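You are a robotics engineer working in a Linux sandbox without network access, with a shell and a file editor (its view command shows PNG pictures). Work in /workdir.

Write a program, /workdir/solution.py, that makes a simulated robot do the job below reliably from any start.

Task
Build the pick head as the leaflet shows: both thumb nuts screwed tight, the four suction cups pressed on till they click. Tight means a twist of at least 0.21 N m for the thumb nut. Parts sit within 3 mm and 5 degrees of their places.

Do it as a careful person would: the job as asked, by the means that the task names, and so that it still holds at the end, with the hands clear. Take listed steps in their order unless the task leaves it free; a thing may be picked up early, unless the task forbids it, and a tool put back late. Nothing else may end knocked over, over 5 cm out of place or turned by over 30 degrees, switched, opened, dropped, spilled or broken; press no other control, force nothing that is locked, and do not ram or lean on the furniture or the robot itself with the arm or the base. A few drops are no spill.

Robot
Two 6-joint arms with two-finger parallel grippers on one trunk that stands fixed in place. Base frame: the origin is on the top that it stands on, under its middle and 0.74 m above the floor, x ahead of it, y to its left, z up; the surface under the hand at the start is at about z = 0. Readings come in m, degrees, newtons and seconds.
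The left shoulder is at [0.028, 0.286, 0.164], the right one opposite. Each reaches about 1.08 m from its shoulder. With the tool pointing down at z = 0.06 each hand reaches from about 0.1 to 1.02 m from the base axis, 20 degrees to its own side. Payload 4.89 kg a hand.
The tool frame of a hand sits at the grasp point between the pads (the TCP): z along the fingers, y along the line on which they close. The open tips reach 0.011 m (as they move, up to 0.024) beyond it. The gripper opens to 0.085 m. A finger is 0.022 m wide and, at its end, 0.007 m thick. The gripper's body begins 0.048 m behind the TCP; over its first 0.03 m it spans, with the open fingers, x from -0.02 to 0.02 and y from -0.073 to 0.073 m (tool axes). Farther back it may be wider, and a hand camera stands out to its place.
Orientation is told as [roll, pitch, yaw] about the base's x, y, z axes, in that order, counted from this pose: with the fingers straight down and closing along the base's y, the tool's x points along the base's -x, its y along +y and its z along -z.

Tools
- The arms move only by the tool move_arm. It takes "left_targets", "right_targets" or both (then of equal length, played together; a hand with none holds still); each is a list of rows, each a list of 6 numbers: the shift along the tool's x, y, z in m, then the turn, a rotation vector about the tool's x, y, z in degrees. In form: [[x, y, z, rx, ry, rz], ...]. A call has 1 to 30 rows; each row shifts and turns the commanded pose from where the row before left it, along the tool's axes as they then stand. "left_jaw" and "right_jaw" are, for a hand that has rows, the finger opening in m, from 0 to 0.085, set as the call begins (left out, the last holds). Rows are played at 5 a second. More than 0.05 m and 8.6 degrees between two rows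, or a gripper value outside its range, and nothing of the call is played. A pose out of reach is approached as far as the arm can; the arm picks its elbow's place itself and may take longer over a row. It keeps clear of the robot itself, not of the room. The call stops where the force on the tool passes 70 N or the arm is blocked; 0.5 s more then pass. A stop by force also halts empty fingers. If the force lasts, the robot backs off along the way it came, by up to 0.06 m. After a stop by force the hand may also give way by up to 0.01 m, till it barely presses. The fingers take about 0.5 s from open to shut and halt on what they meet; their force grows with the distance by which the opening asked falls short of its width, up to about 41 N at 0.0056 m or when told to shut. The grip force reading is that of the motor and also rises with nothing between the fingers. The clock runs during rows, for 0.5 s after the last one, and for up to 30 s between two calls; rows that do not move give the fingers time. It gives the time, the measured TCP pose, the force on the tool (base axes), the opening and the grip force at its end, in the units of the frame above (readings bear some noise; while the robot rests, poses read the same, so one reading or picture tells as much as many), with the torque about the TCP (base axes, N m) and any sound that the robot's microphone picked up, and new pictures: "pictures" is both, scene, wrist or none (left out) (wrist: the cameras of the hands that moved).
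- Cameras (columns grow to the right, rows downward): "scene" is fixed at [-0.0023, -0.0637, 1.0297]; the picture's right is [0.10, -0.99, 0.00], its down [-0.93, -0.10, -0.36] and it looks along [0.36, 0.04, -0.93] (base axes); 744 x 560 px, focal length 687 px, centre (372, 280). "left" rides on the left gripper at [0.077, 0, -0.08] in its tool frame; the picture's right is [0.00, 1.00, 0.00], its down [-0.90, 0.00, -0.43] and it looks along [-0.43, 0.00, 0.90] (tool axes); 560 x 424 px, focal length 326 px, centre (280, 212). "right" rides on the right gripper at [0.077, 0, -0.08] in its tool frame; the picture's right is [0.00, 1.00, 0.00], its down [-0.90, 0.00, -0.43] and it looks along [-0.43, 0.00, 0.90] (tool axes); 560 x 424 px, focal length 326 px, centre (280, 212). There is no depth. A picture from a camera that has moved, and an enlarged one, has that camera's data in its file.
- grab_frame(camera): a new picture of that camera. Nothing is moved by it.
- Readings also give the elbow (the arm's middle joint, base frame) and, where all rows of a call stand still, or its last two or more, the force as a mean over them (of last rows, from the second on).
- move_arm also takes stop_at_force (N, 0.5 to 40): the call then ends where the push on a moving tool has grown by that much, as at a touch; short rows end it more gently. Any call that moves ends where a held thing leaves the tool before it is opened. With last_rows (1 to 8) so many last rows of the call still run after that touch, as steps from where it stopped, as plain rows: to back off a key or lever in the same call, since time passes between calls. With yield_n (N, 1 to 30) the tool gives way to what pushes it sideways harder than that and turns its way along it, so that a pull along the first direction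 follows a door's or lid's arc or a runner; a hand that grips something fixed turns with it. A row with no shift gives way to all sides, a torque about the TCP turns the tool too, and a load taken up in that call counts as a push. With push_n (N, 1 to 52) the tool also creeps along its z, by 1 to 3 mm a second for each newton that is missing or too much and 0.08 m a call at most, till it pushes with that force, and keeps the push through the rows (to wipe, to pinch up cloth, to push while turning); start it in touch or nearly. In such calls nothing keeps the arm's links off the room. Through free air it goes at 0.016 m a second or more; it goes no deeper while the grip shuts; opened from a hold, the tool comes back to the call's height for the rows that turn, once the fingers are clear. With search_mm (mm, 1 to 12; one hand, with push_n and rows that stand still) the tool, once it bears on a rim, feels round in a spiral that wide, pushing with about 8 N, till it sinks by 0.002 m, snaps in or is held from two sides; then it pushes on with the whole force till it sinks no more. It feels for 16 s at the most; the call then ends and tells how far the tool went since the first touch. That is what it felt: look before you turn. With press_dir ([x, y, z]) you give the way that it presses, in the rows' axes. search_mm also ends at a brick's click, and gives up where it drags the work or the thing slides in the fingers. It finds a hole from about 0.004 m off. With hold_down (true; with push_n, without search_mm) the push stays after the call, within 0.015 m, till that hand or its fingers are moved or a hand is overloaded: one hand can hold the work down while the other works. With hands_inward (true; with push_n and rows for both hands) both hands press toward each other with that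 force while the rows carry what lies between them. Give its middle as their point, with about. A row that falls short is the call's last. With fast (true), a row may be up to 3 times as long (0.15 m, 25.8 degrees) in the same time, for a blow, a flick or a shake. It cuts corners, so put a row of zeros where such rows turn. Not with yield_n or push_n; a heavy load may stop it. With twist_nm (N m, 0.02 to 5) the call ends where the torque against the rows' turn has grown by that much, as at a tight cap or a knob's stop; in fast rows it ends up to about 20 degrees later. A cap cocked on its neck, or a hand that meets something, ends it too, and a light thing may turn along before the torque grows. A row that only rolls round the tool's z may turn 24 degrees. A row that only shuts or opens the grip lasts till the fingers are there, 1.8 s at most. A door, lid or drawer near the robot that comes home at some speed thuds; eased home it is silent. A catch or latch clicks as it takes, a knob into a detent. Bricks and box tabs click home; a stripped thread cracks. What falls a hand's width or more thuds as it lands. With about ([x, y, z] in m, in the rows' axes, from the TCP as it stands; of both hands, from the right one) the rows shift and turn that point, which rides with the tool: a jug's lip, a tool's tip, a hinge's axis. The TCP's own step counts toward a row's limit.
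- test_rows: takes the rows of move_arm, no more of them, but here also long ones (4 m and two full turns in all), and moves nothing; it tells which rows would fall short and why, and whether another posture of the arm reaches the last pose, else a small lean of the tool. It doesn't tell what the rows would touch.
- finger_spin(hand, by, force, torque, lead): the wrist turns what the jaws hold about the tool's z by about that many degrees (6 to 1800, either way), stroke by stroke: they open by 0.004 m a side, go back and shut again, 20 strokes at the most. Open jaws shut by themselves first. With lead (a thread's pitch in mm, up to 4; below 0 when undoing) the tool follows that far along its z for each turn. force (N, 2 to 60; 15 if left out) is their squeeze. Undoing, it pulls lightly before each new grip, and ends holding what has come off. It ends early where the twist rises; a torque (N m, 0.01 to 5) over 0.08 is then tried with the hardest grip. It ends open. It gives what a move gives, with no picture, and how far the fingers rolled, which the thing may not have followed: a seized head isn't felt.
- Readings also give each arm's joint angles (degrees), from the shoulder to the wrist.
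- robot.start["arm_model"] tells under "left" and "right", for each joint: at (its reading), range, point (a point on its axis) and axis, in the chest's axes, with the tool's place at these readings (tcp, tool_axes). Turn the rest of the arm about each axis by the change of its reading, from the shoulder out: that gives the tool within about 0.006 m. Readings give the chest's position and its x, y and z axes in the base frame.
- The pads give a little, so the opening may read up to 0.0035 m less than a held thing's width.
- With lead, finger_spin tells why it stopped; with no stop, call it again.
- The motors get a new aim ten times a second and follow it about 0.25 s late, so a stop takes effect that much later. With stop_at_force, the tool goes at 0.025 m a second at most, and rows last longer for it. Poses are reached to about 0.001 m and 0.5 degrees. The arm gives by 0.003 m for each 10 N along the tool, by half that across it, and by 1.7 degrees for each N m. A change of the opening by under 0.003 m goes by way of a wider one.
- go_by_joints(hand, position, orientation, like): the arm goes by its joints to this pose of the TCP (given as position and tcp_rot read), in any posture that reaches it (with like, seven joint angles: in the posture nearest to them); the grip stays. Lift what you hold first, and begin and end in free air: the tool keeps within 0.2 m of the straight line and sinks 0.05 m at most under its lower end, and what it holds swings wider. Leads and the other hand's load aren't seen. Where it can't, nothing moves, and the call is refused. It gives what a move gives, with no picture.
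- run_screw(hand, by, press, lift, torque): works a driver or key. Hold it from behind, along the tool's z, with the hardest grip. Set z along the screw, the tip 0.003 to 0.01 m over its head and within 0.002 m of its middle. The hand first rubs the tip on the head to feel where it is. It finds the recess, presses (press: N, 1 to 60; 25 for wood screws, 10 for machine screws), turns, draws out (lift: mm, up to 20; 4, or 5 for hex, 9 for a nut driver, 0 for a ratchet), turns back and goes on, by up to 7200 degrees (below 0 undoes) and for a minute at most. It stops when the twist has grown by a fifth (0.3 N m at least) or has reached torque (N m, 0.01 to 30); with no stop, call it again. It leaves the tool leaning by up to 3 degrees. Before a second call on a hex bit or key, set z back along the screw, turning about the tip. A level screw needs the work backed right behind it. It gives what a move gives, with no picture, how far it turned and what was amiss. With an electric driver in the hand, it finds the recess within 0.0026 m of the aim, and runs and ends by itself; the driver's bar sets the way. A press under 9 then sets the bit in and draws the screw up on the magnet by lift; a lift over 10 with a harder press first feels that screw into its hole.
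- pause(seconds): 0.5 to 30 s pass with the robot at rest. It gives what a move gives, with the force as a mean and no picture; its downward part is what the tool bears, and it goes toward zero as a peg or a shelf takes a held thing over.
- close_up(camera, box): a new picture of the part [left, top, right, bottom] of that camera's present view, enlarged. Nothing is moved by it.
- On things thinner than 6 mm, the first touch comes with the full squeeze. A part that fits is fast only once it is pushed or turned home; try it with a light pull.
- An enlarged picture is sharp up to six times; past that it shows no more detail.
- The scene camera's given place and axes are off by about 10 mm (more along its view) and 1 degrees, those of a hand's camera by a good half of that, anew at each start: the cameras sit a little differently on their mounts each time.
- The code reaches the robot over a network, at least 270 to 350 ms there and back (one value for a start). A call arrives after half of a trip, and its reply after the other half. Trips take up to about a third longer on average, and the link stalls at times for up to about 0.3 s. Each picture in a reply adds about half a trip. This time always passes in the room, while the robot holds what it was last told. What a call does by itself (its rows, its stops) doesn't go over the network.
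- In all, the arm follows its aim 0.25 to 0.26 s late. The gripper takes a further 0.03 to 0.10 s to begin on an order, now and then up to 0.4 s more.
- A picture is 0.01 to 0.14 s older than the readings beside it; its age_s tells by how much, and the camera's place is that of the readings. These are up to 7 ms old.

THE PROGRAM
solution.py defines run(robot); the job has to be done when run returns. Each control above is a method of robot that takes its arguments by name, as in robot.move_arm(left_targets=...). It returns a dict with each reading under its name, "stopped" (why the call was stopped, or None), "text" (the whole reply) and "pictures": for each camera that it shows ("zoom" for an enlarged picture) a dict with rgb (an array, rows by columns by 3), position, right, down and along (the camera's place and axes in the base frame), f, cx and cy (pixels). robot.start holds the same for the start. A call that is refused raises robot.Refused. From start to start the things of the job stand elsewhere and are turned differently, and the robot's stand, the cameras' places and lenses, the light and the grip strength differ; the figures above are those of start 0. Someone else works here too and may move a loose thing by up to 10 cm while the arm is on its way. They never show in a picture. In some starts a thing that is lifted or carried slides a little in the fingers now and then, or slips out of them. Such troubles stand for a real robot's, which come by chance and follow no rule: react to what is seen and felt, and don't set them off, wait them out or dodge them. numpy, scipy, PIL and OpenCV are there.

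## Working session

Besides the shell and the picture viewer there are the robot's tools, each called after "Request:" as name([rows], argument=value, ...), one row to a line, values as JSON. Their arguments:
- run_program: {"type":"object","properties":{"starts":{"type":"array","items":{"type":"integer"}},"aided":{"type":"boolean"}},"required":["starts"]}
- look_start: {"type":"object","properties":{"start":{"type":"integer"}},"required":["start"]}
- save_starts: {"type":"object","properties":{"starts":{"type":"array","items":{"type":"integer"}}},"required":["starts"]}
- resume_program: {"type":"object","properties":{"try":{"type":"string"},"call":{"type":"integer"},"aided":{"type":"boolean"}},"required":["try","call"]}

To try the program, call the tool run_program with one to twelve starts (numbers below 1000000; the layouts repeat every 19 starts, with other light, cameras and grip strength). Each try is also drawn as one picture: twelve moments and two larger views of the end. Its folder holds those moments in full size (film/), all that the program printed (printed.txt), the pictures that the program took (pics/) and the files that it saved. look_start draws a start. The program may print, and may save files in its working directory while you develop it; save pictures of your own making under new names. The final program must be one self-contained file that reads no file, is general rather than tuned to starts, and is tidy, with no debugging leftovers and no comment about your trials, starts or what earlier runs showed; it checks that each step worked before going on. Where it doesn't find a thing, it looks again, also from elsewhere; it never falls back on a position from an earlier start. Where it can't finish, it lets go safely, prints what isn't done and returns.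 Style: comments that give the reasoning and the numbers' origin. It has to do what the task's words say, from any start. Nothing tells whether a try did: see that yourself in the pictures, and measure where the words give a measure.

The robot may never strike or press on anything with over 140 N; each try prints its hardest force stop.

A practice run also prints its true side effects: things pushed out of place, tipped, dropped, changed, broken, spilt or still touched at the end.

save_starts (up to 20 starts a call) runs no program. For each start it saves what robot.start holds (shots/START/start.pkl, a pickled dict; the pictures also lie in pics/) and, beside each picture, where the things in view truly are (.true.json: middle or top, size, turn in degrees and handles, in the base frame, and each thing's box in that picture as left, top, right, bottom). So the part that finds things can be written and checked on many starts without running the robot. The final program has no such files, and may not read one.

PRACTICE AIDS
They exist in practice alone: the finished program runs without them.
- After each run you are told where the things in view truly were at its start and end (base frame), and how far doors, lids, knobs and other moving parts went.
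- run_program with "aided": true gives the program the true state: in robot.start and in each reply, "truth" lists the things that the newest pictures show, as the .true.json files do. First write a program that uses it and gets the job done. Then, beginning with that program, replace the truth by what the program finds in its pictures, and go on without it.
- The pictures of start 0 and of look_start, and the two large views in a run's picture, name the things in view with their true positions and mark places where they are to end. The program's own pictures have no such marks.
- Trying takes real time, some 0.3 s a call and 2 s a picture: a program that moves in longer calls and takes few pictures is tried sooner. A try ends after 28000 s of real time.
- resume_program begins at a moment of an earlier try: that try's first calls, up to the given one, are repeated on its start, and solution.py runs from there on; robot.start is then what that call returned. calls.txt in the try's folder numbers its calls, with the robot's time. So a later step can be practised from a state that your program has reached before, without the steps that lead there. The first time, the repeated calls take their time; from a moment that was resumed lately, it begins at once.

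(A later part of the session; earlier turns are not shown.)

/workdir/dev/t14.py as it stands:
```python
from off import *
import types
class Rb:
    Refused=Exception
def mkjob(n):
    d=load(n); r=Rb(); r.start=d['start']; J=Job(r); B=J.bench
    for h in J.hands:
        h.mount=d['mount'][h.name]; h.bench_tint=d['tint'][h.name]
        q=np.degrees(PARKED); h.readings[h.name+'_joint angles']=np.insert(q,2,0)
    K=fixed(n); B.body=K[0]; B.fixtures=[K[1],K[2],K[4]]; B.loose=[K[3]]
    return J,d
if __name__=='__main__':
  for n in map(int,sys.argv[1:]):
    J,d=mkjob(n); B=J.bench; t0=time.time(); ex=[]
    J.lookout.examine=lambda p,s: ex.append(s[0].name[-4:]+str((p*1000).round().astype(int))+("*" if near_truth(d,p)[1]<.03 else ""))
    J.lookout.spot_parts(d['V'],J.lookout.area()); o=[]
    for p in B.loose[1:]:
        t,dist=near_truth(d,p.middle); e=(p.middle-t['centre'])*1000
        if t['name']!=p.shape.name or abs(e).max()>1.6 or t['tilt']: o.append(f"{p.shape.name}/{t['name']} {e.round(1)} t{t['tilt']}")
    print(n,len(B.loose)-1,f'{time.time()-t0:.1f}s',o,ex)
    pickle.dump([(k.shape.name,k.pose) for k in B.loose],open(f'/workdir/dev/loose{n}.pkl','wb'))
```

```bash
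cd /workdir; cat src/90_job.py; cat dev/tail_log.py; cat dev/off.py; cat dev/t20.py
```

```text
# -------------------------------------------------------------------- the job

TIGHT = 0.32  # N m: half as much again as the task's 0.21, as the torque reading is noisy by 0.03
PITCH = 1.25  # mm: the studs are M8
NUT_DOWN = 0.057  # a tight nut's bottom lies on the keeper plate
PUSH = 12  # newtons: twice what a cup takes to click
PATIENCE = 10  # setbacks that one step of the leaflet may have


class Job:
    def __init__(self, robot):
        readings = dict(robot.start)
        self.robot = robot
        self.bench = Bench([Linkage(name, robot.start).base for name in ("left", "right")])
        self.hands = left, right = [Hand(name, robot, readings, self.bench) for name in ("left", "right")]
        left.other, right.other = right, left
        self.lookout = Lookout(self.hands, self.bench)
        self.hand, self.spot = left, None  # the hand that works, and where
        self.tries = 0  # at fitting the part that it holds

    def build(self):
        for hand in self.hands:
            hand.move(shifted(hand.aim, 0.09 * UP))  # above all that stands on the bench, which isn't known yet
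        for hand in self.hands:
            hand.follow(hand.rows_between(hand.joints, PARKED))
        self.lookout.survey()
        for step in STEPS:
            self.persist(functools.partial(self.bench.free_seats, step), functools.partial(self.advance, step))
            if step.shape is NUT:
                self.persist(self.slack_nuts, self.tighten)

    def persist(self, remaining, attempt):
        """Repeats the attempt while something remains to be done, taking stock after each setback."""
        shaken = False
        for _ in range(len(remaining()) + PATIENCE):
            try:
                if shaken:
                    self.recover()
                    shaken = False
                if remaining():
                    attempt()
                if not remaining():
                    return
            except Setback as why:
                print(f"setback: {why}")
                shaken = True
        raise GiveUp("too many setbacks")

    def recover(self):
        """Gets the hand clear and, if it is empty, looks at what has changed."""
        hand = self.hand
        if hand.load and not hand.has_grip:
            self.spot, hand.load = hand.held.middle, None
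        if hand.load and hand.feel(hand.overhead):  # it is stuck, and pulling harder would lift the body
            self.spot, hand.load = hand.held.middle, None
        if not hand.load:
            hand.let_go()
            self.lookout.review(self.spot)

    def seats(self, step):
        """The poses in which the step's parts are still to be let go."""
        return [self.bench.body.pose @ shifted(seat, step.short * UP) for seat in self.bench.free_seats(step)]

    def resting_places(self, shape):
        return resting_places(self.hands, shape, self.spot, self.seats(STEP_OF[shape]))

    def advance(self, step):
        """Brings one part to its seat or, if no grip serves for that, to a place where one will."""
        if not self.hand.load:
            self.pick(*self.choose(step))
        self.tries += 1
        load = self.hand.load
        if load and (load.shape is not step.shape or self.tries > 3 or not self.insert(step)):
            self.set_down()

    def choose(self, step):
        """The next part to pick up, the poses where it may go, and the stance for picking it up."""
        bench = self.bench
        for slant in (0, 25, 45):
            if not any(part.shape is step.shape for part in bench.loose):
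                self.lookout.search_all(slant)
        # What lies on the body goes first. Upright parts go before the odd ones, which need more room.
        parts = [part for part in bench.loose if bench.is_on_body(part)]
        parts = parts or sorted((part for part in bench.loose if part.shape is step.shape), key=lambda part: (
            angle(part.axis, UP) > 10, math.dist(part.middle, self.hand.pose[:3, 3])))
        if not bench.free_seats(step):
            raise Setback(f"a {step.shape.name} was in place already")
        if not parts:
            raise GiveUp(f"no {step.shape.name} is to be found")
        self.spot, shape = parts[0].middle, parts[0].shape
        for targets in itertools.chain([self.seats(step)] * (shape is step.shape), self.resting_places(shape)):
            for part in parts:
                if part.shape is shape and (stance := plan_pick(self.hands, part, targets)):
                    return part, targets, stance
        raise Setback(f"there is no room to grip a {shape.name}")

    def pick(self, part, targets, stance):
        """Picks the part up, unless a last look shows that it lies otherwise and needs another plan."""
        bench, name = self.bench, part.shape.name
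        hand = self.hand = stance.hand
        self.spot, self.tries = part.middle, 0
        hand.travel(stance.hover, WIDE_OPEN, STILL)
        if not self.lookout.recheck(part, hand.look()):
            raise Setback(f"a {name} isn't where it was")
        stance = plan_pick([hand], part, targets)
        if stance is None:
            return
        hand.travel(stance.hover, stance.jaw)
        if hand.feel(stance.pose):
            hand.mishaps.append(hand.joints)
            raise Setback(f"the fingers met something above the {name}")
        hand.width = stance.grip.width
        hand.set_jaw(0)
        if not hand.has_grip:
            hand.mishaps.append(hand.joints)
            raise Setback(f"the fingers didn't get the {name}")
        bench.loose.remove(part)
        # The tool stands a little off its aim, but the pads centre the part and square it to themselves.
        off = np.linalg.inv(hand.pose) @ stance.pose
        off = frame(align(off[:3, 1], Y) @ off[:3, :3], off[:3, 3] * [1, 0, 1])
        hand.load = Thing(part.shape, off @ np.linalg.inv(stance.grip.pose))
        hand.move(hand.overhead)

    def approach(self, targets, on_body=False):
        """Carries the part to above the best of targets(), measures it there and returns the stance, or None."""
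        hand, aside = self.hand, np.zeros(3)
        if on_body and hand.load.shape is PLATE:  # from straight above, it would hide the whole body
            aside = self.bench.body.pose[:3, 1] * 0.065 * (-1) ** self.tries
        stance = plan_place(hand, targets())
        for _ in range(4):
            if stance is None:
                break
            self.spot = (stance.pose @ hand.load.pose)[:3, 3]
            hand.travel(shifted(stance.hover, aside), rest=STILL)
            view = hand.look()
            hand.measure_load(view)
            if on_body and not self.lookout.track_body([view]):
                self.lookout.refind_body()
            stance = plan_place(hand, targets())
            if stance and len(straight(hand.aim, shifted(stance.hover, aside), 0.02)) == 1:
                if aside.any():
                    hand.travel(stance.hover)
                return stance
        return None

    def insert(self, step):
        """Fits the held part; tells whether there was a way to try it."""
        hand, name = self.hand, step.shape.name
        stance = self.approach(functools.partial(self.seats, step), on_body=True)
        if stance is None:
            return False
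        depth = step.entry - step.home - step.short
        hand.move(shifted(stance.pose, (depth + 0.005) * UP), rest=1)
        hand.clicked = False

        def is_in():
            if not hand.has_grip:
                raise Setback(f"the {name} has left the fingers")
            return hand.clicked if step.shape is CUP else hand.pose[2, 3] - stance.pose[2, 3] < max(depth / 3, depth - 0.011)

        # A firmer push lets the chamfers guide the part; only if it stands on the rim is the hole felt for.
        hand.feel(stance.pose)
        if not is_in():
            hand.feel(stance.pose, force=PUSH)
        if not is_in():
            hand.press(PUSH, search_mm=3)
        if not is_in():
            raise Setback(f"the {name} didn't go in")
        part = Thing(step.shape, shifted(stance.pose @ hand.load.pose, -step.short * UP))
        hand.let_go(stance.jaw)
        self.check_seat(part)
        return True

    def sight_on_body(self, part):
        """From above the part: how high it sits on the body, as a fitted copy, or None if it doesn't show."""
        hand = self.hand
        hand.play([], WIDE_OPEN, STILL)
        view, before = hand.look(), self.bench.body.pose
        self.lookout.track_body([view], [part])
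        part.pose = self.bench.body.pose @ np.linalg.inv(before) @ part.pose
        zoom, known = [hand.zoom(view, part.middle, part.shape.radius + 0.012)], self.bench.things()
        tie = spread((0.0003, 0.0003, 0.004), 0.5)
        like, seen = likeliest([fit(Thing(part.shape, shifted(part.pose, z * UP)), zoom, tie, known)
                                for z in (0, 0.004, 0.008)], zoom, known)
        return seen if like > FAINT else None

    def check_seat(self, part):
        """Looks whether the part has gone home and notes it; in doubt, from two more sides."""
        bench = self.bench
        fitted = len(bench.fitted)
        if seen := self.sight_on_body(part):
            bench.record(seen)
        if len(bench.fitted) == fitted:
            bench.loose = [other for other in bench.loose if other is not seen]
            self.lookout.examine(part.middle, [part.shape], [part])
        if len(bench.fitted) == fitted:
            raise Setback(f"the {part.shape.name} doesn't look seated")

    def set_down(self):
        hand, shape = self.hand, self.hand.load.shape
        for targets in self.resting_places(shape):
            if stance := self.approach(targets.copy):
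                hand.feel(stance.pose)
                part = hand.held
                hand.let_go(stance.jaw)
                self.lookout.examine(part.middle, [shape], [part])
                return
        raise GiveUp(f"there is no room to set the {shape.name} down")

    def slack_nuts(self):
        return [part for part in self.bench.fitted if part.shape is NUT and part.pose[2, 3] > NUT_DOWN]

    def tighten(self):
        """Screws one nut down until the wrist feels the torque, and looks whether it lies on the plate."""
        nut, body, width = self.slack_nuts()[0], self.bench.body, 2 * NUT.girth
        # The tips end with the knurl, 4 mm above the nut's bottom, so that they never rub on the plate.
        grip = frame(FINGERS_DOWN, (0, 0, 0.004 + tip_reach(width)))
        grips_, options = spun(NUT, [nut.pose]) @ grip, []
        for hand in self.hands:
            q, able = hand.linkage.inverse(body.pose @ grips_)
            own_gap, _ = hand.gaps(q, WIDE_OPEN)
            cost = hand.effort(q) + hand.wariness(q) + 3 * abs(q[:, 5]) + 500 * max(SELF_GAP - own_gap.min(), 0)
            options += [(cost[i], hand, grips_[i]) for i in np.flatnonzero(able)]
        if not options:
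            raise GiveUp("a thumb nut is out of reach")
        _, hand, grip = min(options, key=first)
        self.hand, self.spot = hand, carry(body.pose, nut.middle)
        hand.travel(shifted(body.pose @ grip, HOVER * UP), WIDE_OPEN, STILL)
        if not self.lookout.track_body([hand.look()]):
            raise Setback("the body isn't where it was")
        hand.move(shifted(body.pose @ grip, 0.02 * UP), jaw_for(width, 0.002), rest=1)
        if hand.feel(body.pose @ grip):
            raise Setback("the fingers met something above the nut")
        for _ in range(4):
            reply = hand.heed(self.robot.finger_spin(hand=hand.name, by=1800, lead=PITCH, torque=TIGHT))
            if reply["stopped"]:
                break
        hand.move(hand.overhead)
        seen = self.sight_on_body(Thing(NUT, body.pose @ frame(place=(nut.pose[0, 3], 0, NUT_DOWN))))
        if "torque asked for" not in str(reply["stopped"]) or seen and seen.pose[2, 3] > NUT_DOWN + 0.003:
            raise Setback("the nut didn't come tight")
        nut.pose[2, 3] = NUT_DOWN

    def finish(self):
        """Lets go of what is still held, where it can't fall, and takes the hands away."""
        hand = self.hand
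        if hand.load:
            with contextlib.suppress(GiveUp, Setback):
                self.set_down()
        if hand.load:
            hand.feel(shifted(hand.aim, -hand.held.corners()[..., 2].min() * UP))
        if hand.load or hand.aim[2, 3] < hand.perch - 0.005:
            hand.let_go()
        for hand in self.hands:
            hand.park()

    def undone(self):
        counts = [(f"{step.shape.name} to fit", len(self.bench.free_seats(step))) for step in STEPS]
        return [f"{count} x {what}" for what, count in (*counts, ("nut to tighten", len(self.slack_nuts()))) if count]


def run(robot):
    job = Job(robot)
    for stage in (job.build, job.finish):
        try:
            stage()
        except (GiveUp, Setback, robot.Refused) as why:
            print(f"stopped: {why}")
    print("not done: " + ", ".join(job.undone()) if job.undone() else "the pick head is built")


# ---- dev only
import pickle as _pk, time as _tm, traceback as _tb, builtins as _bi
_log = open('log.txt', 'w', buffering=1); _ev = open('events.pkl', 'wb'); _S = {'n': 0, 'job': None, 'calls': 0}
def _t(): return _S['job'].hands[0].readings['time_s'] if _S['job'] else 0
def L(*a): _bi.print(f"[{_t():6.1f} c{_S['calls']}]", *a, file=_log)
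def print(*a): L(*a); _bi.print(f"[{_t():.0f}]", *a)
def _pp(t): return f"{t.shape.name.split()[-1]} {(t.middle*1000).round(1)} t{angle(t.axis,UP):.1f}"
def _ev_save(tag, views, thing, others, start=None):
    _S['n'] += 1
    _pk.dump(dict(n=_S['n'], tag=tag, t=_t(), views=[(v.hand.name, v.hand.mount, v.hand.bench_tint, v.tool, cv2.imencode('.png', v.rgb)[1], v.focal, v.centre, v.robot.astype(np.float32)) for v in views],
                  thing=(thing.shape.name, thing.pose), start=start, others=[(o.shape.name, o.pose) for o in others]), _ev); _ev.flush()
    return _S['n']
def _who(k=3): return '/'.join(f.name for f in _tb.extract_stack(limit=k + 1)[:-2] if f.name != 'g')
_confirm = confirm
def confirm(thing, views, others):
    p = thing.pose; ok = _confirm(thing, views, others); d = difference(thing.pose, p); tag = _who()
    sv = Thing(BODY, thing.pose) if thing.shape.name == 'body' else thing
    L(f"  #{_ev_save(tag, views, sv, others, p)} {tag} {_pp(thing)} d{(d[:2]*1000).round(1)} {np.degrees(d[5]):.1f} L{likeness(thing, views, others):.2f}", '' if ok else 'NO')
    return ok
_recheck = Lookout.recheck
def _rck(self, part, view):
    a = part.axis; ok = _recheck(self, part, view)
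    if angle(a, part.axis) > 8: L(f"  recheck changed {_pp(part)}")
    return ok
Lookout.recheck = _rck
_measure = Hand.measure_load
def _ms(self, view):
    p = self.held; _S['zooms'] = []; _measure(self, view); r = self.held; z = [replace(_S['zooms'][-1], robot=np.empty((0, 4)))]
    half, tip = self.width / 2 + 0.0063, tip_reach(self.width); fg = [Thing(FINGER, self.pose @ frame(place=(0, y, tip))) for y in (-half, half)]
    L(f"  #{_ev_save('load', z, r, [], p.pose)} load {_pp(r)} d{((r.middle - p.middle)*1000).round(1)} {angle(r.axis, p.axis):.1f} L{likeness(r, z, fg):.2f}")
Hand.measure_load = _ms
_zoom = Hand.zoom
def _zm(self, *a): v = _zoom(self, *a); _S['zooms'] = [v]; return v
Hand.zoom = _zm
_sight = Job.sight_on_body
def _sg(self, part):
    r = _sight(self, part); k = self.bench.things(); s = r or part
    L(f"  #{_ev_save('seat', _S['zooms'], s, k, part.pose)} seat {_pp(s)} L{likeness(s, _S['zooms'], k):.2f}", '' if r else 'NO'); return r
Job.sight_on_body = _sg
_identify = Lookout.identify
def _idf(self, zooms, place, shapes, likely):
    like, r = _identify(self, zooms, place, shapes, likely)
    L(f"  #{_ev_save('search', zooms, r, self.bench.things(), place)} search {_pp(r)} L{like:.2f}"); return like, r
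Lookout.identify = _idf
_upright = Finder.upright
def _upr(self, floors):
    like, r = _upright(self, floors)
    if like > .45: L(f"  spot {_pp(r)} L{like:.2f}")
    return like, r
Finder.upright = _upr
np.set_printoptions(suppress=True)
def _wrap(cls, name):
    f = getattr(cls, name)
    def g(self, *a, **k):
        def s(x):
            if isinstance(x, Thing): return _pp(x)
            if isinstance(x, Stance): return f"{x.hand.name} {(x.pose[:3,3]*1000).round()} lean{angle(-x.pose[:3,2],UP):.0f} jaw{x.jaw*1000:.0f} f{x.flaw:.0f}" + (f" w{x.grip.width*1000:.0f} gf{x.grip.flaw:.0f}" if x.grip else "")
            if isinstance(x, np.ndarray) and x.shape == (3,): return str((x*1000).round())
            return ''
        L(name, *filter(None, map(s, a))); return f(self, *a, **k)
    setattr(cls, name, g)
for _n in ('pick', 'insert', 'set_down', 'tighten', 'recover', 'finish'): _wrap(Job, _n)
for _n in ('examine', 'review', 'search_all', 'survey', 'spot_parts', 'refind_body'): _wrap(Lookout, _n)
_record = Bench.record
def _rec(self, part):
    T = [t for t in _S.get('truth', ()) if t['name'] == part.shape.name]
    if T and (angle(part.axis, UP) > 3 or _t() > 200):
        t = min(T, key=lambda t: math.dist(t['centre'], part.middle)); L(f"  record {_pp(part)} err {((part.middle - t['centre']) * 1000).round(1)} true tilt {t['tilt']}")
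    _record(self, part)
Bench.record = _rec
_recover = Job.recover
def _rcv(self):
    B = self.bench; _pk.dump(dict(h=B.ground.height.astype('f'), things=[[(t.shape.name, t.pose) for t in ts] for ts in ([B.body], B.fixtures, B.loose, B.fitted)], readings={k: v for k, v in self.hands[0].readings.items() if k not in ('pictures', 'truth')}), open(f'state{int(_t())}.pkl', 'wb'))
    _recover(self)
Job.recover = _rcv
class _R:
    def __init__(s, r): s.r = r; s.Refused = r.Refused; s.start = r.start
    def __getattr__(s, k):
        f = getattr(s.r, k)
        def g(**a):
            rep = f(**a); _S['calls'] += 1
            if rep.get('truth'): _S['truth'] = rep['truth']
            if k in ('move_arm', 'finger_spin', 'pause'):
                h = a.get('hand') or ('left' if 'left_targets' in a else 'right')
                keep = [x[:160] for x in rep['text'].split('\n') if not x.startswith(('left_', 'right_', 'chest', 'time_s', 'truth', 'head pan', 'left joints', 'right joints'))]
                o = {q: v for q, v in a.items() if 'targets' not in q and q not in ('press_dir', 'hand')}
                if keep or set(o) - {h + '_jaw'} or o.get(h + '_jaw') == 0:
                    L(f"    {k} {h[0]} {o} at {(np.array(rep[h+'_position'])*1000).round(1)} {rep[h+'_tcp_rot']} op{rep[h+'_opening']*1000:.1f} F{rep[h+'_wrist_force']} T{rep[h+'_wrist_torque'][2]}", *keep)
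            return rep
        return g
_init = Job.__init__
def _i(self, robot): _init(self, robot); _S['job'] = self
Job.__init__ = _i
_run = run
def run(robot):
    t0 = _tm.time()
    try: _run(_R(robot))
    except Exception: print(_tb.format_exc()[-900:])
    J = _S['job']; print('fitted', len(J.bench.fitted), 'real', round(_tm.time() - t0), 'cpu', round(_tm.process_time()), 'calls', _S['calls'])
"""offline helpers"""
import sys,glob,pickle,time,types
import numpy as np, cv2
src=''.join(open(f).read() for f in sorted(glob.glob('/workdir/src/*.py')))
S=types.ModuleType('S'); sys.modules['S']=S; exec(compile(src,'solution_src','exec'),S.__dict__); open('/tmp/solution_src','w').write(src)
from S import *
np.set_printoptions(precision=4,suppress=True,linewidth=190)
class FH:
    def __init__(s,name): s.name=name; s.mount=CAMERA.copy(); s.bench_tint=0.4
def oldview(f,hands,r=None,mask=True):
    d=pickle.load(open(f,'rb')); k=list(d['pictures'])[0]; p=d['pictures'][k]
    if r: d=pickle.load(open(r[1],'rb')); k=r[0]
    tool=frame(tool_axes(*d[k+'_tcp_rot']),d[k+'_position'])
    sp=carry_spheres(tool,hand_spheres(round(d[k+'_opening'],3))) if mask else np.zeros((0,4))
    return View(hands[k],tool,cv2.GaussianBlur(p['rgb'],(0,0),0.7),p['f'],np.array([p['cx'],p['cy']])-.5,sp)
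def draw(v,things,sc=2,others=(),dim=True):
    im=v.rgb.copy()
    if dim: im[~v.clear]=im[~v.clear]//2+60
    im=cv2.resize(im,None,fx=sc,fy=sc,interpolation=cv2.INTER_CUBIC)[...,::-1].copy()
    for t in things:
        if t.shape.marks is None and not isinstance(t.shape,Turned): continue
        for u in v.project(carry(t.pose,v.marks(t,[o for o in others if o is not t])[:,0])):
            cv2.circle(im,tuple(np.round((u+.5)*sc-.5).astype(int)),1 if sc>1 else 0,(0,255,0),-1)
    return im
def mont(ims,cols,name='/workdir/pics/m.png'):
    h=max(i.shape[0] for i in ims); w=max(i.shape[1] for i in ims)
    W=np.zeros((h*((len(ims)+cols-1)//cols),w*cols,3),np.uint8)
    for j,i in enumerate(ims): W[j//cols*h:j//cols*h+i.shape[0],j%cols*w:j%cols*w+i.shape[1]]=i
    cv2.imwrite(name,W)
def pp(t): return f"{t.shape.name:13s} {(t.middle*1000).round(1)} tilt {angle(t.axis,UP):.1f} yaw {np.degrees(np.arctan2(t.pose[1,0],t.pose[0,0])):.2f}"
def load(n):
    f=sorted(glob.glob(f'/workdir/runs/*_start{n}/survey.pkl'))[-1]; d=pickle.load(open(f,'rb'))
    H={h:FH(h) for h in('left','right')}
    for h in H: H[h].mount=d['mount'][h]; H[h].bench_tint=d['tint'][h]
    d['V']=[View(H[v[0]],*v[1:]) for v in d['views']]; d['H']=H; d['B']=Thing(BODY,d['body'])
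    return d
def heightmap(g,sc=2):
    lv=np.searchsorted(g.LEVELS,g.height-1e-6); im=cv2.applyColorMap((lv*19).astype(np.uint8),cv2.COLORMAP_TURBO); im[g.height==0]=(255,255,255)
    return cv2.resize(im[::-1,::-1],None,fx=sc,fy=sc,interpolation=cv2.INTER_NEAREST)
SH={s.name:s for s in(BODY,RACK,BOARD,REST,PLATE,BUSH,STEM,NUT,CUP)}
FEET=[(0.06,0.42),(0.06,-0.42)]
def fixed(n): return [Thing(SH[a],b) for a,b in pickle.load(open(f'/workdir/dev/fix{n}.pkl','rb'))]
def near_truth(d,p):
    t=min((t for t in d['truth'] if t['name'] in('guide bush','nozzle stem','thumb nut','suction cup')),key=lambda t:math.dist(t['centre'][:2],p[:2])); return t,math.dist(t['centre'][:2],p[:2])
def events(run):
    out={}
    with open(f'/workdir/runs/{run}/events.pkl','rb') as f:
        while True:
            try: e=pickle.load(f)
            except Exception: break
            out[e['n']]=e
    return out
def unpack(e):
    vs=[]
    for name,mount,tint,tool,png,focal,centre,robot in e['views']:
        h=FH(name); h.mount=mount; h.bench_tint=tint; vs.append(View(h,tool,cv2.imdecode(png,1),focal,centre,robot.astype(float)))
    return vs,Thing(SH[e['thing'][0]],e['thing'][1]),[Thing(SH[a],b) for a,b in e['others']]
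def overlay(v,t,others=(),size=400,zoom=1.25,marks=True):
    c=v.project(t.middle); r=zoom*t.shape.radius/v.grain(t.middle); k=size/(2*r)
    A=np.array([[k,0,size/2-k*c[0]],[0,k,size/2-k*c[1]]]); im=cv2.warpAffine(v.rgb[...,::-1],A,(size,size),flags=cv2.INTER_CUBIC)
    if marks:
        for u in v.project(carry(t.pose,v.marks(t,others)[:,0])): cv2.circle(im,tuple(np.round((A@[*u,1])*16).astype(int)),16,(0,255,0),-1,cv2.LINE_AA,4)
    return im
def fromstate(run,t):
    import os
    d=pickle.load(open(f'/workdir/runs/{run}/state{t}.pkl','rb')); n=int(run.split('start')[1])%19
    class Rb: Refused=Exception
    r=Rb(); r.start=pickle.load(open(f'/workdir/shots/{n}/start.pkl','rb')); J=Job(r); B=J.bench; J.hands[0].readings.update(d['readings'])
    for h in J.hands: h.aim=h.pose
    T=[[Thing(SH[a],b) for a,b in ts] for ts in d['things']]; B.body=T[0][0]; B.fixtures,B.loose,B.fitted=T[1:]; B.ground.height=d['h'].astype(float); B.ground.measure()
    return J
def setq(h,q):
    h.readings[h.name+'_joint angles']=np.insert(np.degrees(q),2,0); h.aim=h.linkage.forward(q)
from t14 import *
for n in map(int,sys.argv[1:]):
    J,d=mkjob(n); B=J.bench; t0=time.time()
    B.loose=[Thing(SH[a],b) for a,b in pickle.load(open(f'/workdir/dev/loose{n}.pkl','rb'))]
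    B.ground.carve(d['V'],B.things()); out=[]
    for st in STEPS:
        for p in [p for p in B.loose if p.shape is st.shape]:
            s=plan_pick(J.hands,p,J.seats(st))
            if s is None or s.flaw>12: out.append(f"{p.shape.name[-4:]}{(p.middle*1000).round()[:2]}"+(f" {s.hand.name} f{s.flaw:.0f} lean{angle(-s.pose[:3,2],UP):.0f}" if s else " NONE"))
            B.loose.remove(p); B.fitted.append(Thing(p.shape,B.free_seats(st)[0]))
    print(n,np.round(B.ground.sides,3),f'{time.time()-t0:.0f}s',*out,sep=' | ')
```

```bash
cd /workdir; grep -n -E "setback|stopped|pick|set_down|review|examine|search |NO$|out of reach|spot " runs/017_start35/log.txt | cut -c1-230 | tail -75; ls runs/017_start35
```

```text
86:[ 331.2 c162]     move_arm r {'stop_at_force': 6} at [165.2 360.5  97.5] [0.0, 15.1, -66.3] op23.9 F[0.1, 0.9, -0.7] T-0.01 right hand out of reach, approached as far as the arm can: row 8 (row 8: the arm would meet the other a
87:[ 333.6 c162] setback: the right arm fell short
89:[ 336.1 c164] review [162. 364.  29.]
90:[ 357.2 c171]   #33 review stem [162.4 363.8  29.3] t0.0 d[ 0. -0.] 0.0 L0.68 
92:[ 357.2 c171] pick stem [227.2 383.7  29.3] t0.0 left [231. 381.  57.] lean15 jaw24 f10 w12 gf5
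102:[ 395.7 c189] pick stem [162.4 363.8  29.3] t0.0 right [164. 360.  57.] lean15 jaw24 f20 w12 gf5
104:[ 419.8 c196]     move_arm r {'stop_at_force': 6} at [165.2 359.9  89.7] [0.0, -14.6, 113.6] op24.2 F[-0.7, -0.2, 0.2] T-0.02 right hand out of reach, approached as far as the arm can: row 10 (row 10: the arm would meet the ro
105:[ 422.6 c196] setback: the right arm fell short
107:[ 424.7 c198] review [162. 364.  29.]
108:[ 437.6 c204]   #40 review stem [162.5 364.1  29.3] t0.0 d[ 0.2 -0.3] 0.0 L0.63 
110:[ 437.6 c204] pick stem [162.5 364.1  29.3] t0.0 right [170. 358.  57.] lean30 jaw24 f24 w12 gf7
120:[ 477.3 c221] pick stem [302.1 401.5  29.3] t0.0 left [303. 397.  57.] lean15 jaw24 f10 w12 gf5
130:[ 517.6 c239] pick plate [344.1 -32.6  17.5] t0.1 left [344. -33.  31.] lean0 jaw42 f0 w30 gf0
137:[ 537.8 c252]     move_arm l {'stop_at_force': 6} at [233.3   2.3  89.7] [-0.2, 0.1, -89.8] op30.1 F[-1.0, -0.5, -0.5] T0.0 stopped in row 6 (left hand): the force on the tool changed by as much as was asked; the commanded pos
138:[ 539.8 c253]     move_arm l {'stop_at_force': 12} at [233.    2.6  89.5] [-0.2, 0.0, -89.8] op30.1 F[-1.2, 0.8, -0.8] T-0.02 stopped in row 3 (left hand): the force on the tool changed by as much as was asked; the commanded p
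139:[ 541.2 c254]     move_arm l {'push_n': 12, 'search_mm': 3} at [230.4   3.4  67. ] [0.1, -0.1, -90.0] op30.1 F[0.1, 0.1, 1.0] T0.0 the left tool went since the first touch: [-0.0027, 0.0007, -0.0222] stopped in row 3 (left han
142:[ 550.6 c259] pick nut [ 187.9 -285.     7. ] t0.0 left [ 179. -287.   26.] lean0 jaw35 f20 w28 gf10
143:[ 556.6 c262]   #56 _rck/recheck nut [ 187.9 -285.     7. ] t0.0 d[0. 0.] 0.0 L0.25 NO
144:[ 556.6 c262] setback: a thumb nut isn't where it was
146:[ 560.2 c264] review [ 188. -285.    7.]
148:[ 572.9 c270]   spot nut [ 188.9 -284.8    7. ] t0.0 L0.55
149:[ 572.9 c270] pick nut [ 188.9 -284.8    7. ] t0.0 left [ 180. -285.   26.] lean0 jaw32 f27 w28 gf10
150:[ 579.8 c273]   #57 _rck/recheck nut [ 188.9 -284.8    7. ] t0.0 d[0. 0.] 0.0 L0.25 NO
151:[ 579.8 c273] setback: a thumb nut isn't where it was
153:[ 583.3 c275] review [ 189. -285.    7.]
155:[ 595.0 c281]   spot nut [ 186.5 -284.5   13. ] t0.0 L0.54
156:[ 595.0 c281] pick nut [ 186.5 -284.5   13. ] t0.0 left [ 187. -285.   36.] lean0 jaw40 f12 w28 gf8
160:[ 610.8 c287] setback: the fingers didn't get the thumb nut
162:[ 613.7 c289] review [ 187. -285.   13.]
163:[ 626.1 c295]   #59 review nut [ 186.7 -284.8   13. ] t0.0 d[0. 0.] 0.0 L0.13 NO
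165:[ 626.1 c295] examine [ 185. -290.    8.]
166:[ 633.9 c301]   #60 search nut [ 186.3 -288.3   13.3] t90.0 L0.68
167:[ 633.9 c301] pick nut [  27.7 -223.9    7. ] t0.0 left [  35. -220.   28.] lean30 jaw40 f21 w28 gf10
174:[ 655.7 c313]     move_arm l {'stop_at_force': 6} at [231.1 -85.3  96.4] [-0.4, -30.4, -90.0] op27.2 F[-0.9, -0.1, 1.0] T0.0 stopped in row 3 (left hand): the force on the tool changed by as much as was asked; the commanded po
175:[ 657.3 c314]     move_arm l {'stop_at_force': 12} at [229.9 -86.4  90.2] [0.3, -29.6, -89.9] op27.2 F[-1.3, -0.8, 0.4] T0.03 stopped in row 2 (left hand): the force on the tool changed by as much as was asked; the commanded p
178:[ 663.0 c319] pick nut [ 186.3 -288.3   13.3] t90.0 left [ 168. -282.   30.] lean30 jaw35 f51 w28 gf19
180:[ 670.9 c324]     move_arm l {'stop_at_force': 6} at [ 168.1 -281.4   63.4] [0.3, -29.8, -20.3] op34.8 F[0.2, 0.2, 0.5] T-0.06 left hand out of reach, approached as far as the arm can: row 10 (row 10: the arm would meet the ot
181:[ 673.8 c324] setback: the left arm fell short
183:[ 676.2 c326] review [ 186. -288.   13.]
184:[ 676.2 c327]     move_arm l {'left_jaw': 0.085} at [ 167.8 -280.5   99. ] [0.5, -28.7, -20.8] op84.9 F[-0.5, -0.3, -0.2] T-0.01 left hand out of reach, approached as far as the arm can: row 1 (row 1: the arm would meet the ot
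185:[ 688.5 c333]   #67 review nut [ 186.2 -288.5   13.3] t90.0 d[-0.  -0.3] 0.2 L0.62 
187:[ 688.5 c333] pick nut [ 186.2 -288.5   13.3] t90.0 left [ 168. -282.   30.] lean30 jaw35 f51 w28 gf19
189:[ 696.2 c338]     move_arm l {'stop_at_force': 6} at [ 167.8 -281.3   67.6] [0.1, 29.9, 160.5] op34.7 F[0.3, 0.4, 0.0] T0.03 left hand out of reach, approached as far as the arm can: row 8 (row 8: the arm would meet the other 
190:[ 698.6 c338] setback: the left arm fell short
192:[ 700.9 c340] review [ 186. -289.   13.]
193:[ 711.7 c346]   #69 review nut [ 186.5 -288.5   13.3] t90.0 d[ 0.2 -0.1] -0.0 L0.58 
195:[ 711.7 c346] pick nut [ 186.5 -288.5   13.3] t90.0 left [ 168. -282.   30.] lean30 jaw35 f66 w28 gf19
197:[ 722.5 c351]     move_arm l {'stop_at_force': 6} at [ 169.  -282.6   68. ] [-0.1, 29.9, 160.6] op34.5 F[0.4, 0.1, 0.8] T-0.02 left hand out of reach, approached as far as the arm can: row 8 (row 8: the arm would meet the othe
198:[ 724.9 c351] setback: the left arm fell short
200:[ 727.3 c353] review [ 186. -288.   13.]
201:[ 738.1 c359]   #71 review nut [ 186.4 -288.7   13.3] t90.0 d[-0.1 -0.2] -0.1 L0.62 
203:[ 738.1 c359] pick nut [ 186.4 -288.7   13.3] t90.0 left [ 168. -282.   30.] lean30 jaw35 f79 w28 gf19
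204:[ 738.1 c360]     move_arm l {'left_jaw': 0.085} at [ 168.3 -281.4  101.7] [1.3, -27.5, -21.6] op85.3 F[0.2, 0.0, 1.4] T0.0 left hand out of reach, approached as far as the arm can: row 6 (row 6: the arm would meet the other a
205:[ 741.8 c360] setback: the left arm fell short
207:[ 743.8 c362] review [ 186. -289.   13.]
208:[ 754.7 c368]   #72 review nut [ 186.5 -288.6   13.3] t90.0 d[0.1 0. ] -0.1 L0.57 
210:[ 754.7 c368] pick nut [ 186.5 -288.6   13.3] t90.0 left [ 168. -282.   30.] lean30 jaw35 f81 w28 gf19
211:[ 754.7 c369]     move_arm l {'left_jaw': 0.085} at [ 190.3 -320.8  138.3] [-6.3, 15.2, 140.1] op85.3 F[-0.1, -0.5, -0.4] T0.0 left hand out of reach, approached as far as the arm can: row 4 (row 4: the arm would meet the othe
212:[ 757.8 c369] setback: the left arm fell short
214:[ 759.8 c371] review [ 186. -289.   13.]
215:[ 771.1 c377]   #73 review nut [ 186.5 -288.4   13.3] t90.0 d[-0.   0.3] 0.0 L0.58 
217:[ 771.1 c377] pick nut [ 186.5 -288.4   13.3] t90.0 left [ 168. -282.   30.] lean30 jaw35 f84 w28 gf19
219:[ 783.3 c383]     move_arm l {'stop_at_force': 6} at [ 167.4 -281.9   70.6] [-0.1, 30.0, 160.6] op34.6 F[-0.5, 0.6, -1.2] T-0.01 left hand out of reach, approached as far as the arm can: row 8 (row 8: the arm would meet the ot
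220:[ 785.7 c383] setback: the left arm fell short
222:[ 788.0 c385] review [ 186. -288.   13.]
223:[ 803.0 c391]   #75 review nut [ 186.6 -288.4   13.3] t90.0 d[ 0.3 -0.1] -0.0 L0.62 
225:[ 803.0 c391] pick nut [ 186.6 -288.4   13.3] t90.0 left [ 168. -282.   30.] lean30 jaw35 f91 w28 gf19
226:[ 803.0 c392]     move_arm l {'left_jaw': 0.085} at [ 168.5 -289.9  183.6] [0.0, -29.9, -19.0] op85.4 F[-0.5, 0.4, 0.3] T0.0 left hand out of reach, approached as far as the arm can: row 15 (row 15: the arm would meet the othe
227:[ 808.2 c392] setback: the left arm fell short
229:[ 810.3 c394] review [ 187. -288.   13.]
230:[ 824.0 c400]   #76 review nut [ 186.4 -288.4   13.3] t90.0 d[-0.2  0. ] -0.0 L0.61 
232:[ 824.0 c400] pick nut [ 186.4 -288.4   13.3] t90.0 left [ 168. -282.   30.] lean30 jaw35 f99 w28 gf19
233:[ 824.0 c401]     move_arm l {'left_jaw': 0.085} at [ 179.9 -286.    97.3] [-1.9, -21.1, -15.0] op85.4 F[0.0, 0.0, 0.7] T-0.01 left hand out of reach, approached as far as the arm can: row 8 (row 8: the arm would meet the othe
234:[ 827.8 c401] setback: the left arm fell short
235:[ 827.8 c401] stopped: too many setbacks
calls.txt
events.pkl
film
film.png
log.txt
pics
printed.txt
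solution.py
state333.pkl
state422.pkl
state556.pkl
state579.pkl
state610.pkl
state673.pkl
state698.pkl
state724.pkl
state741.pkl
state757.pkl
state785.pkl
state808.pkl
```

```bash
cd /workdir; cat dev/t14.py; cat dev/t38.py
```

```text
from off import *
import types
class Rb:
    Refused=Exception
def mkjob(n):
    d=load(n); r=Rb(); r.start=d['start']; J=Job(r); B=J.bench
    for h in J.hands:
        h.mount=d['mount'][h.name]; h.bench_tint=d['tint'][h.name]
        q=np.degrees(PARKED); h.readings[h.name+'_joint angles']=np.insert(q,2,0)
    K=fixed(n); B.body=K[0]; B.fixtures=[K[1],K[2],K[4]]; B.loose=[K[3]]
    return J,d
if __name__=='__main__':
  for n in map(int,sys.argv[1:]):
    J,d=mkjob(n); B=J.bench; t0=time.time(); ex=[]
    J.lookout.examine=lambda p,s: ex.append(s[0].name[-4:]+str((p*1000).round().astype(int))+("*" if near_truth(d,p)[1]<.03 else ""))
    J.lookout.spot_parts(d['V'],J.lookout.area()); o=[]
    for p in B.loose[1:]:
        t,dist=near_truth(d,p.middle); e=(p.middle-t['centre'])*1000
        if t['name']!=p.shape.name or abs(e).max()>1.6 or t['tilt']: o.append(f"{p.shape.name}/{t['name']} {e.round(1)} t{t['tilt']}")
    print(n,len(B.loose)-1,f'{time.time()-t0:.1f}s',o,ex)
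    pickle.dump([(k.shape.name,k.pose) for k in B.loose],open(f'/workdir/dev/loose{n}.pkl','wb'))
from off import *
import re
J=fromstate('017_start35',673); H={h.name[0]:h for h in J.hands}
for line in open('/workdir/runs/017_start35/log.txt'):
    if 'out of reach' not in line: continue
    m=re.search(r'move_arm (.) .* at \[(.*?)\] \[(.*?)\] op([\d.]+)',line); h=H[m[1]]; p=np.array(m[2].split(),float)/1000; r=np.array(m[3].split(','),float); jaw=float(m[4])/1000
    T=frame(tool_axes(*r),p); q,a=h.linkage.inverse(T); root,fore,wrist=h.linkage.spheres(q); g=carry_spheres(T,hand_spheres(jaw))
    oroot,ofore,owr=h.other.linkage.spheres(PARKED)
    def gp(a,b):
        d=np.linalg.norm(a[:,None,:3]-b[None,:,:3],axis=-1)-a[:,None,3]-b[None,:,3]; i,j=np.unravel_index(d.argmin(),d.shape); return f'{d.min()*1000:4.0f}({i},{j})'
    print(m[1],np.degrees(q).round(),'wr-root',gp(wrist,oroot),'fore-root',gp(fore,oroot),'grip-root',gp(g,oroot),'-ofore',gp(np.vstack([fore,wrist]),ofore),'mast',gp(np.vstack([root,fore,wrist,g]),MAST),'own',f'{h.linkage.own_gap(q,jaw)*1000:.0f}',line[line.index('would meet'):][11:24])
print([h.linkage.base for h in J.hands], J.hands[0].readings['right_joint angles'])
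```

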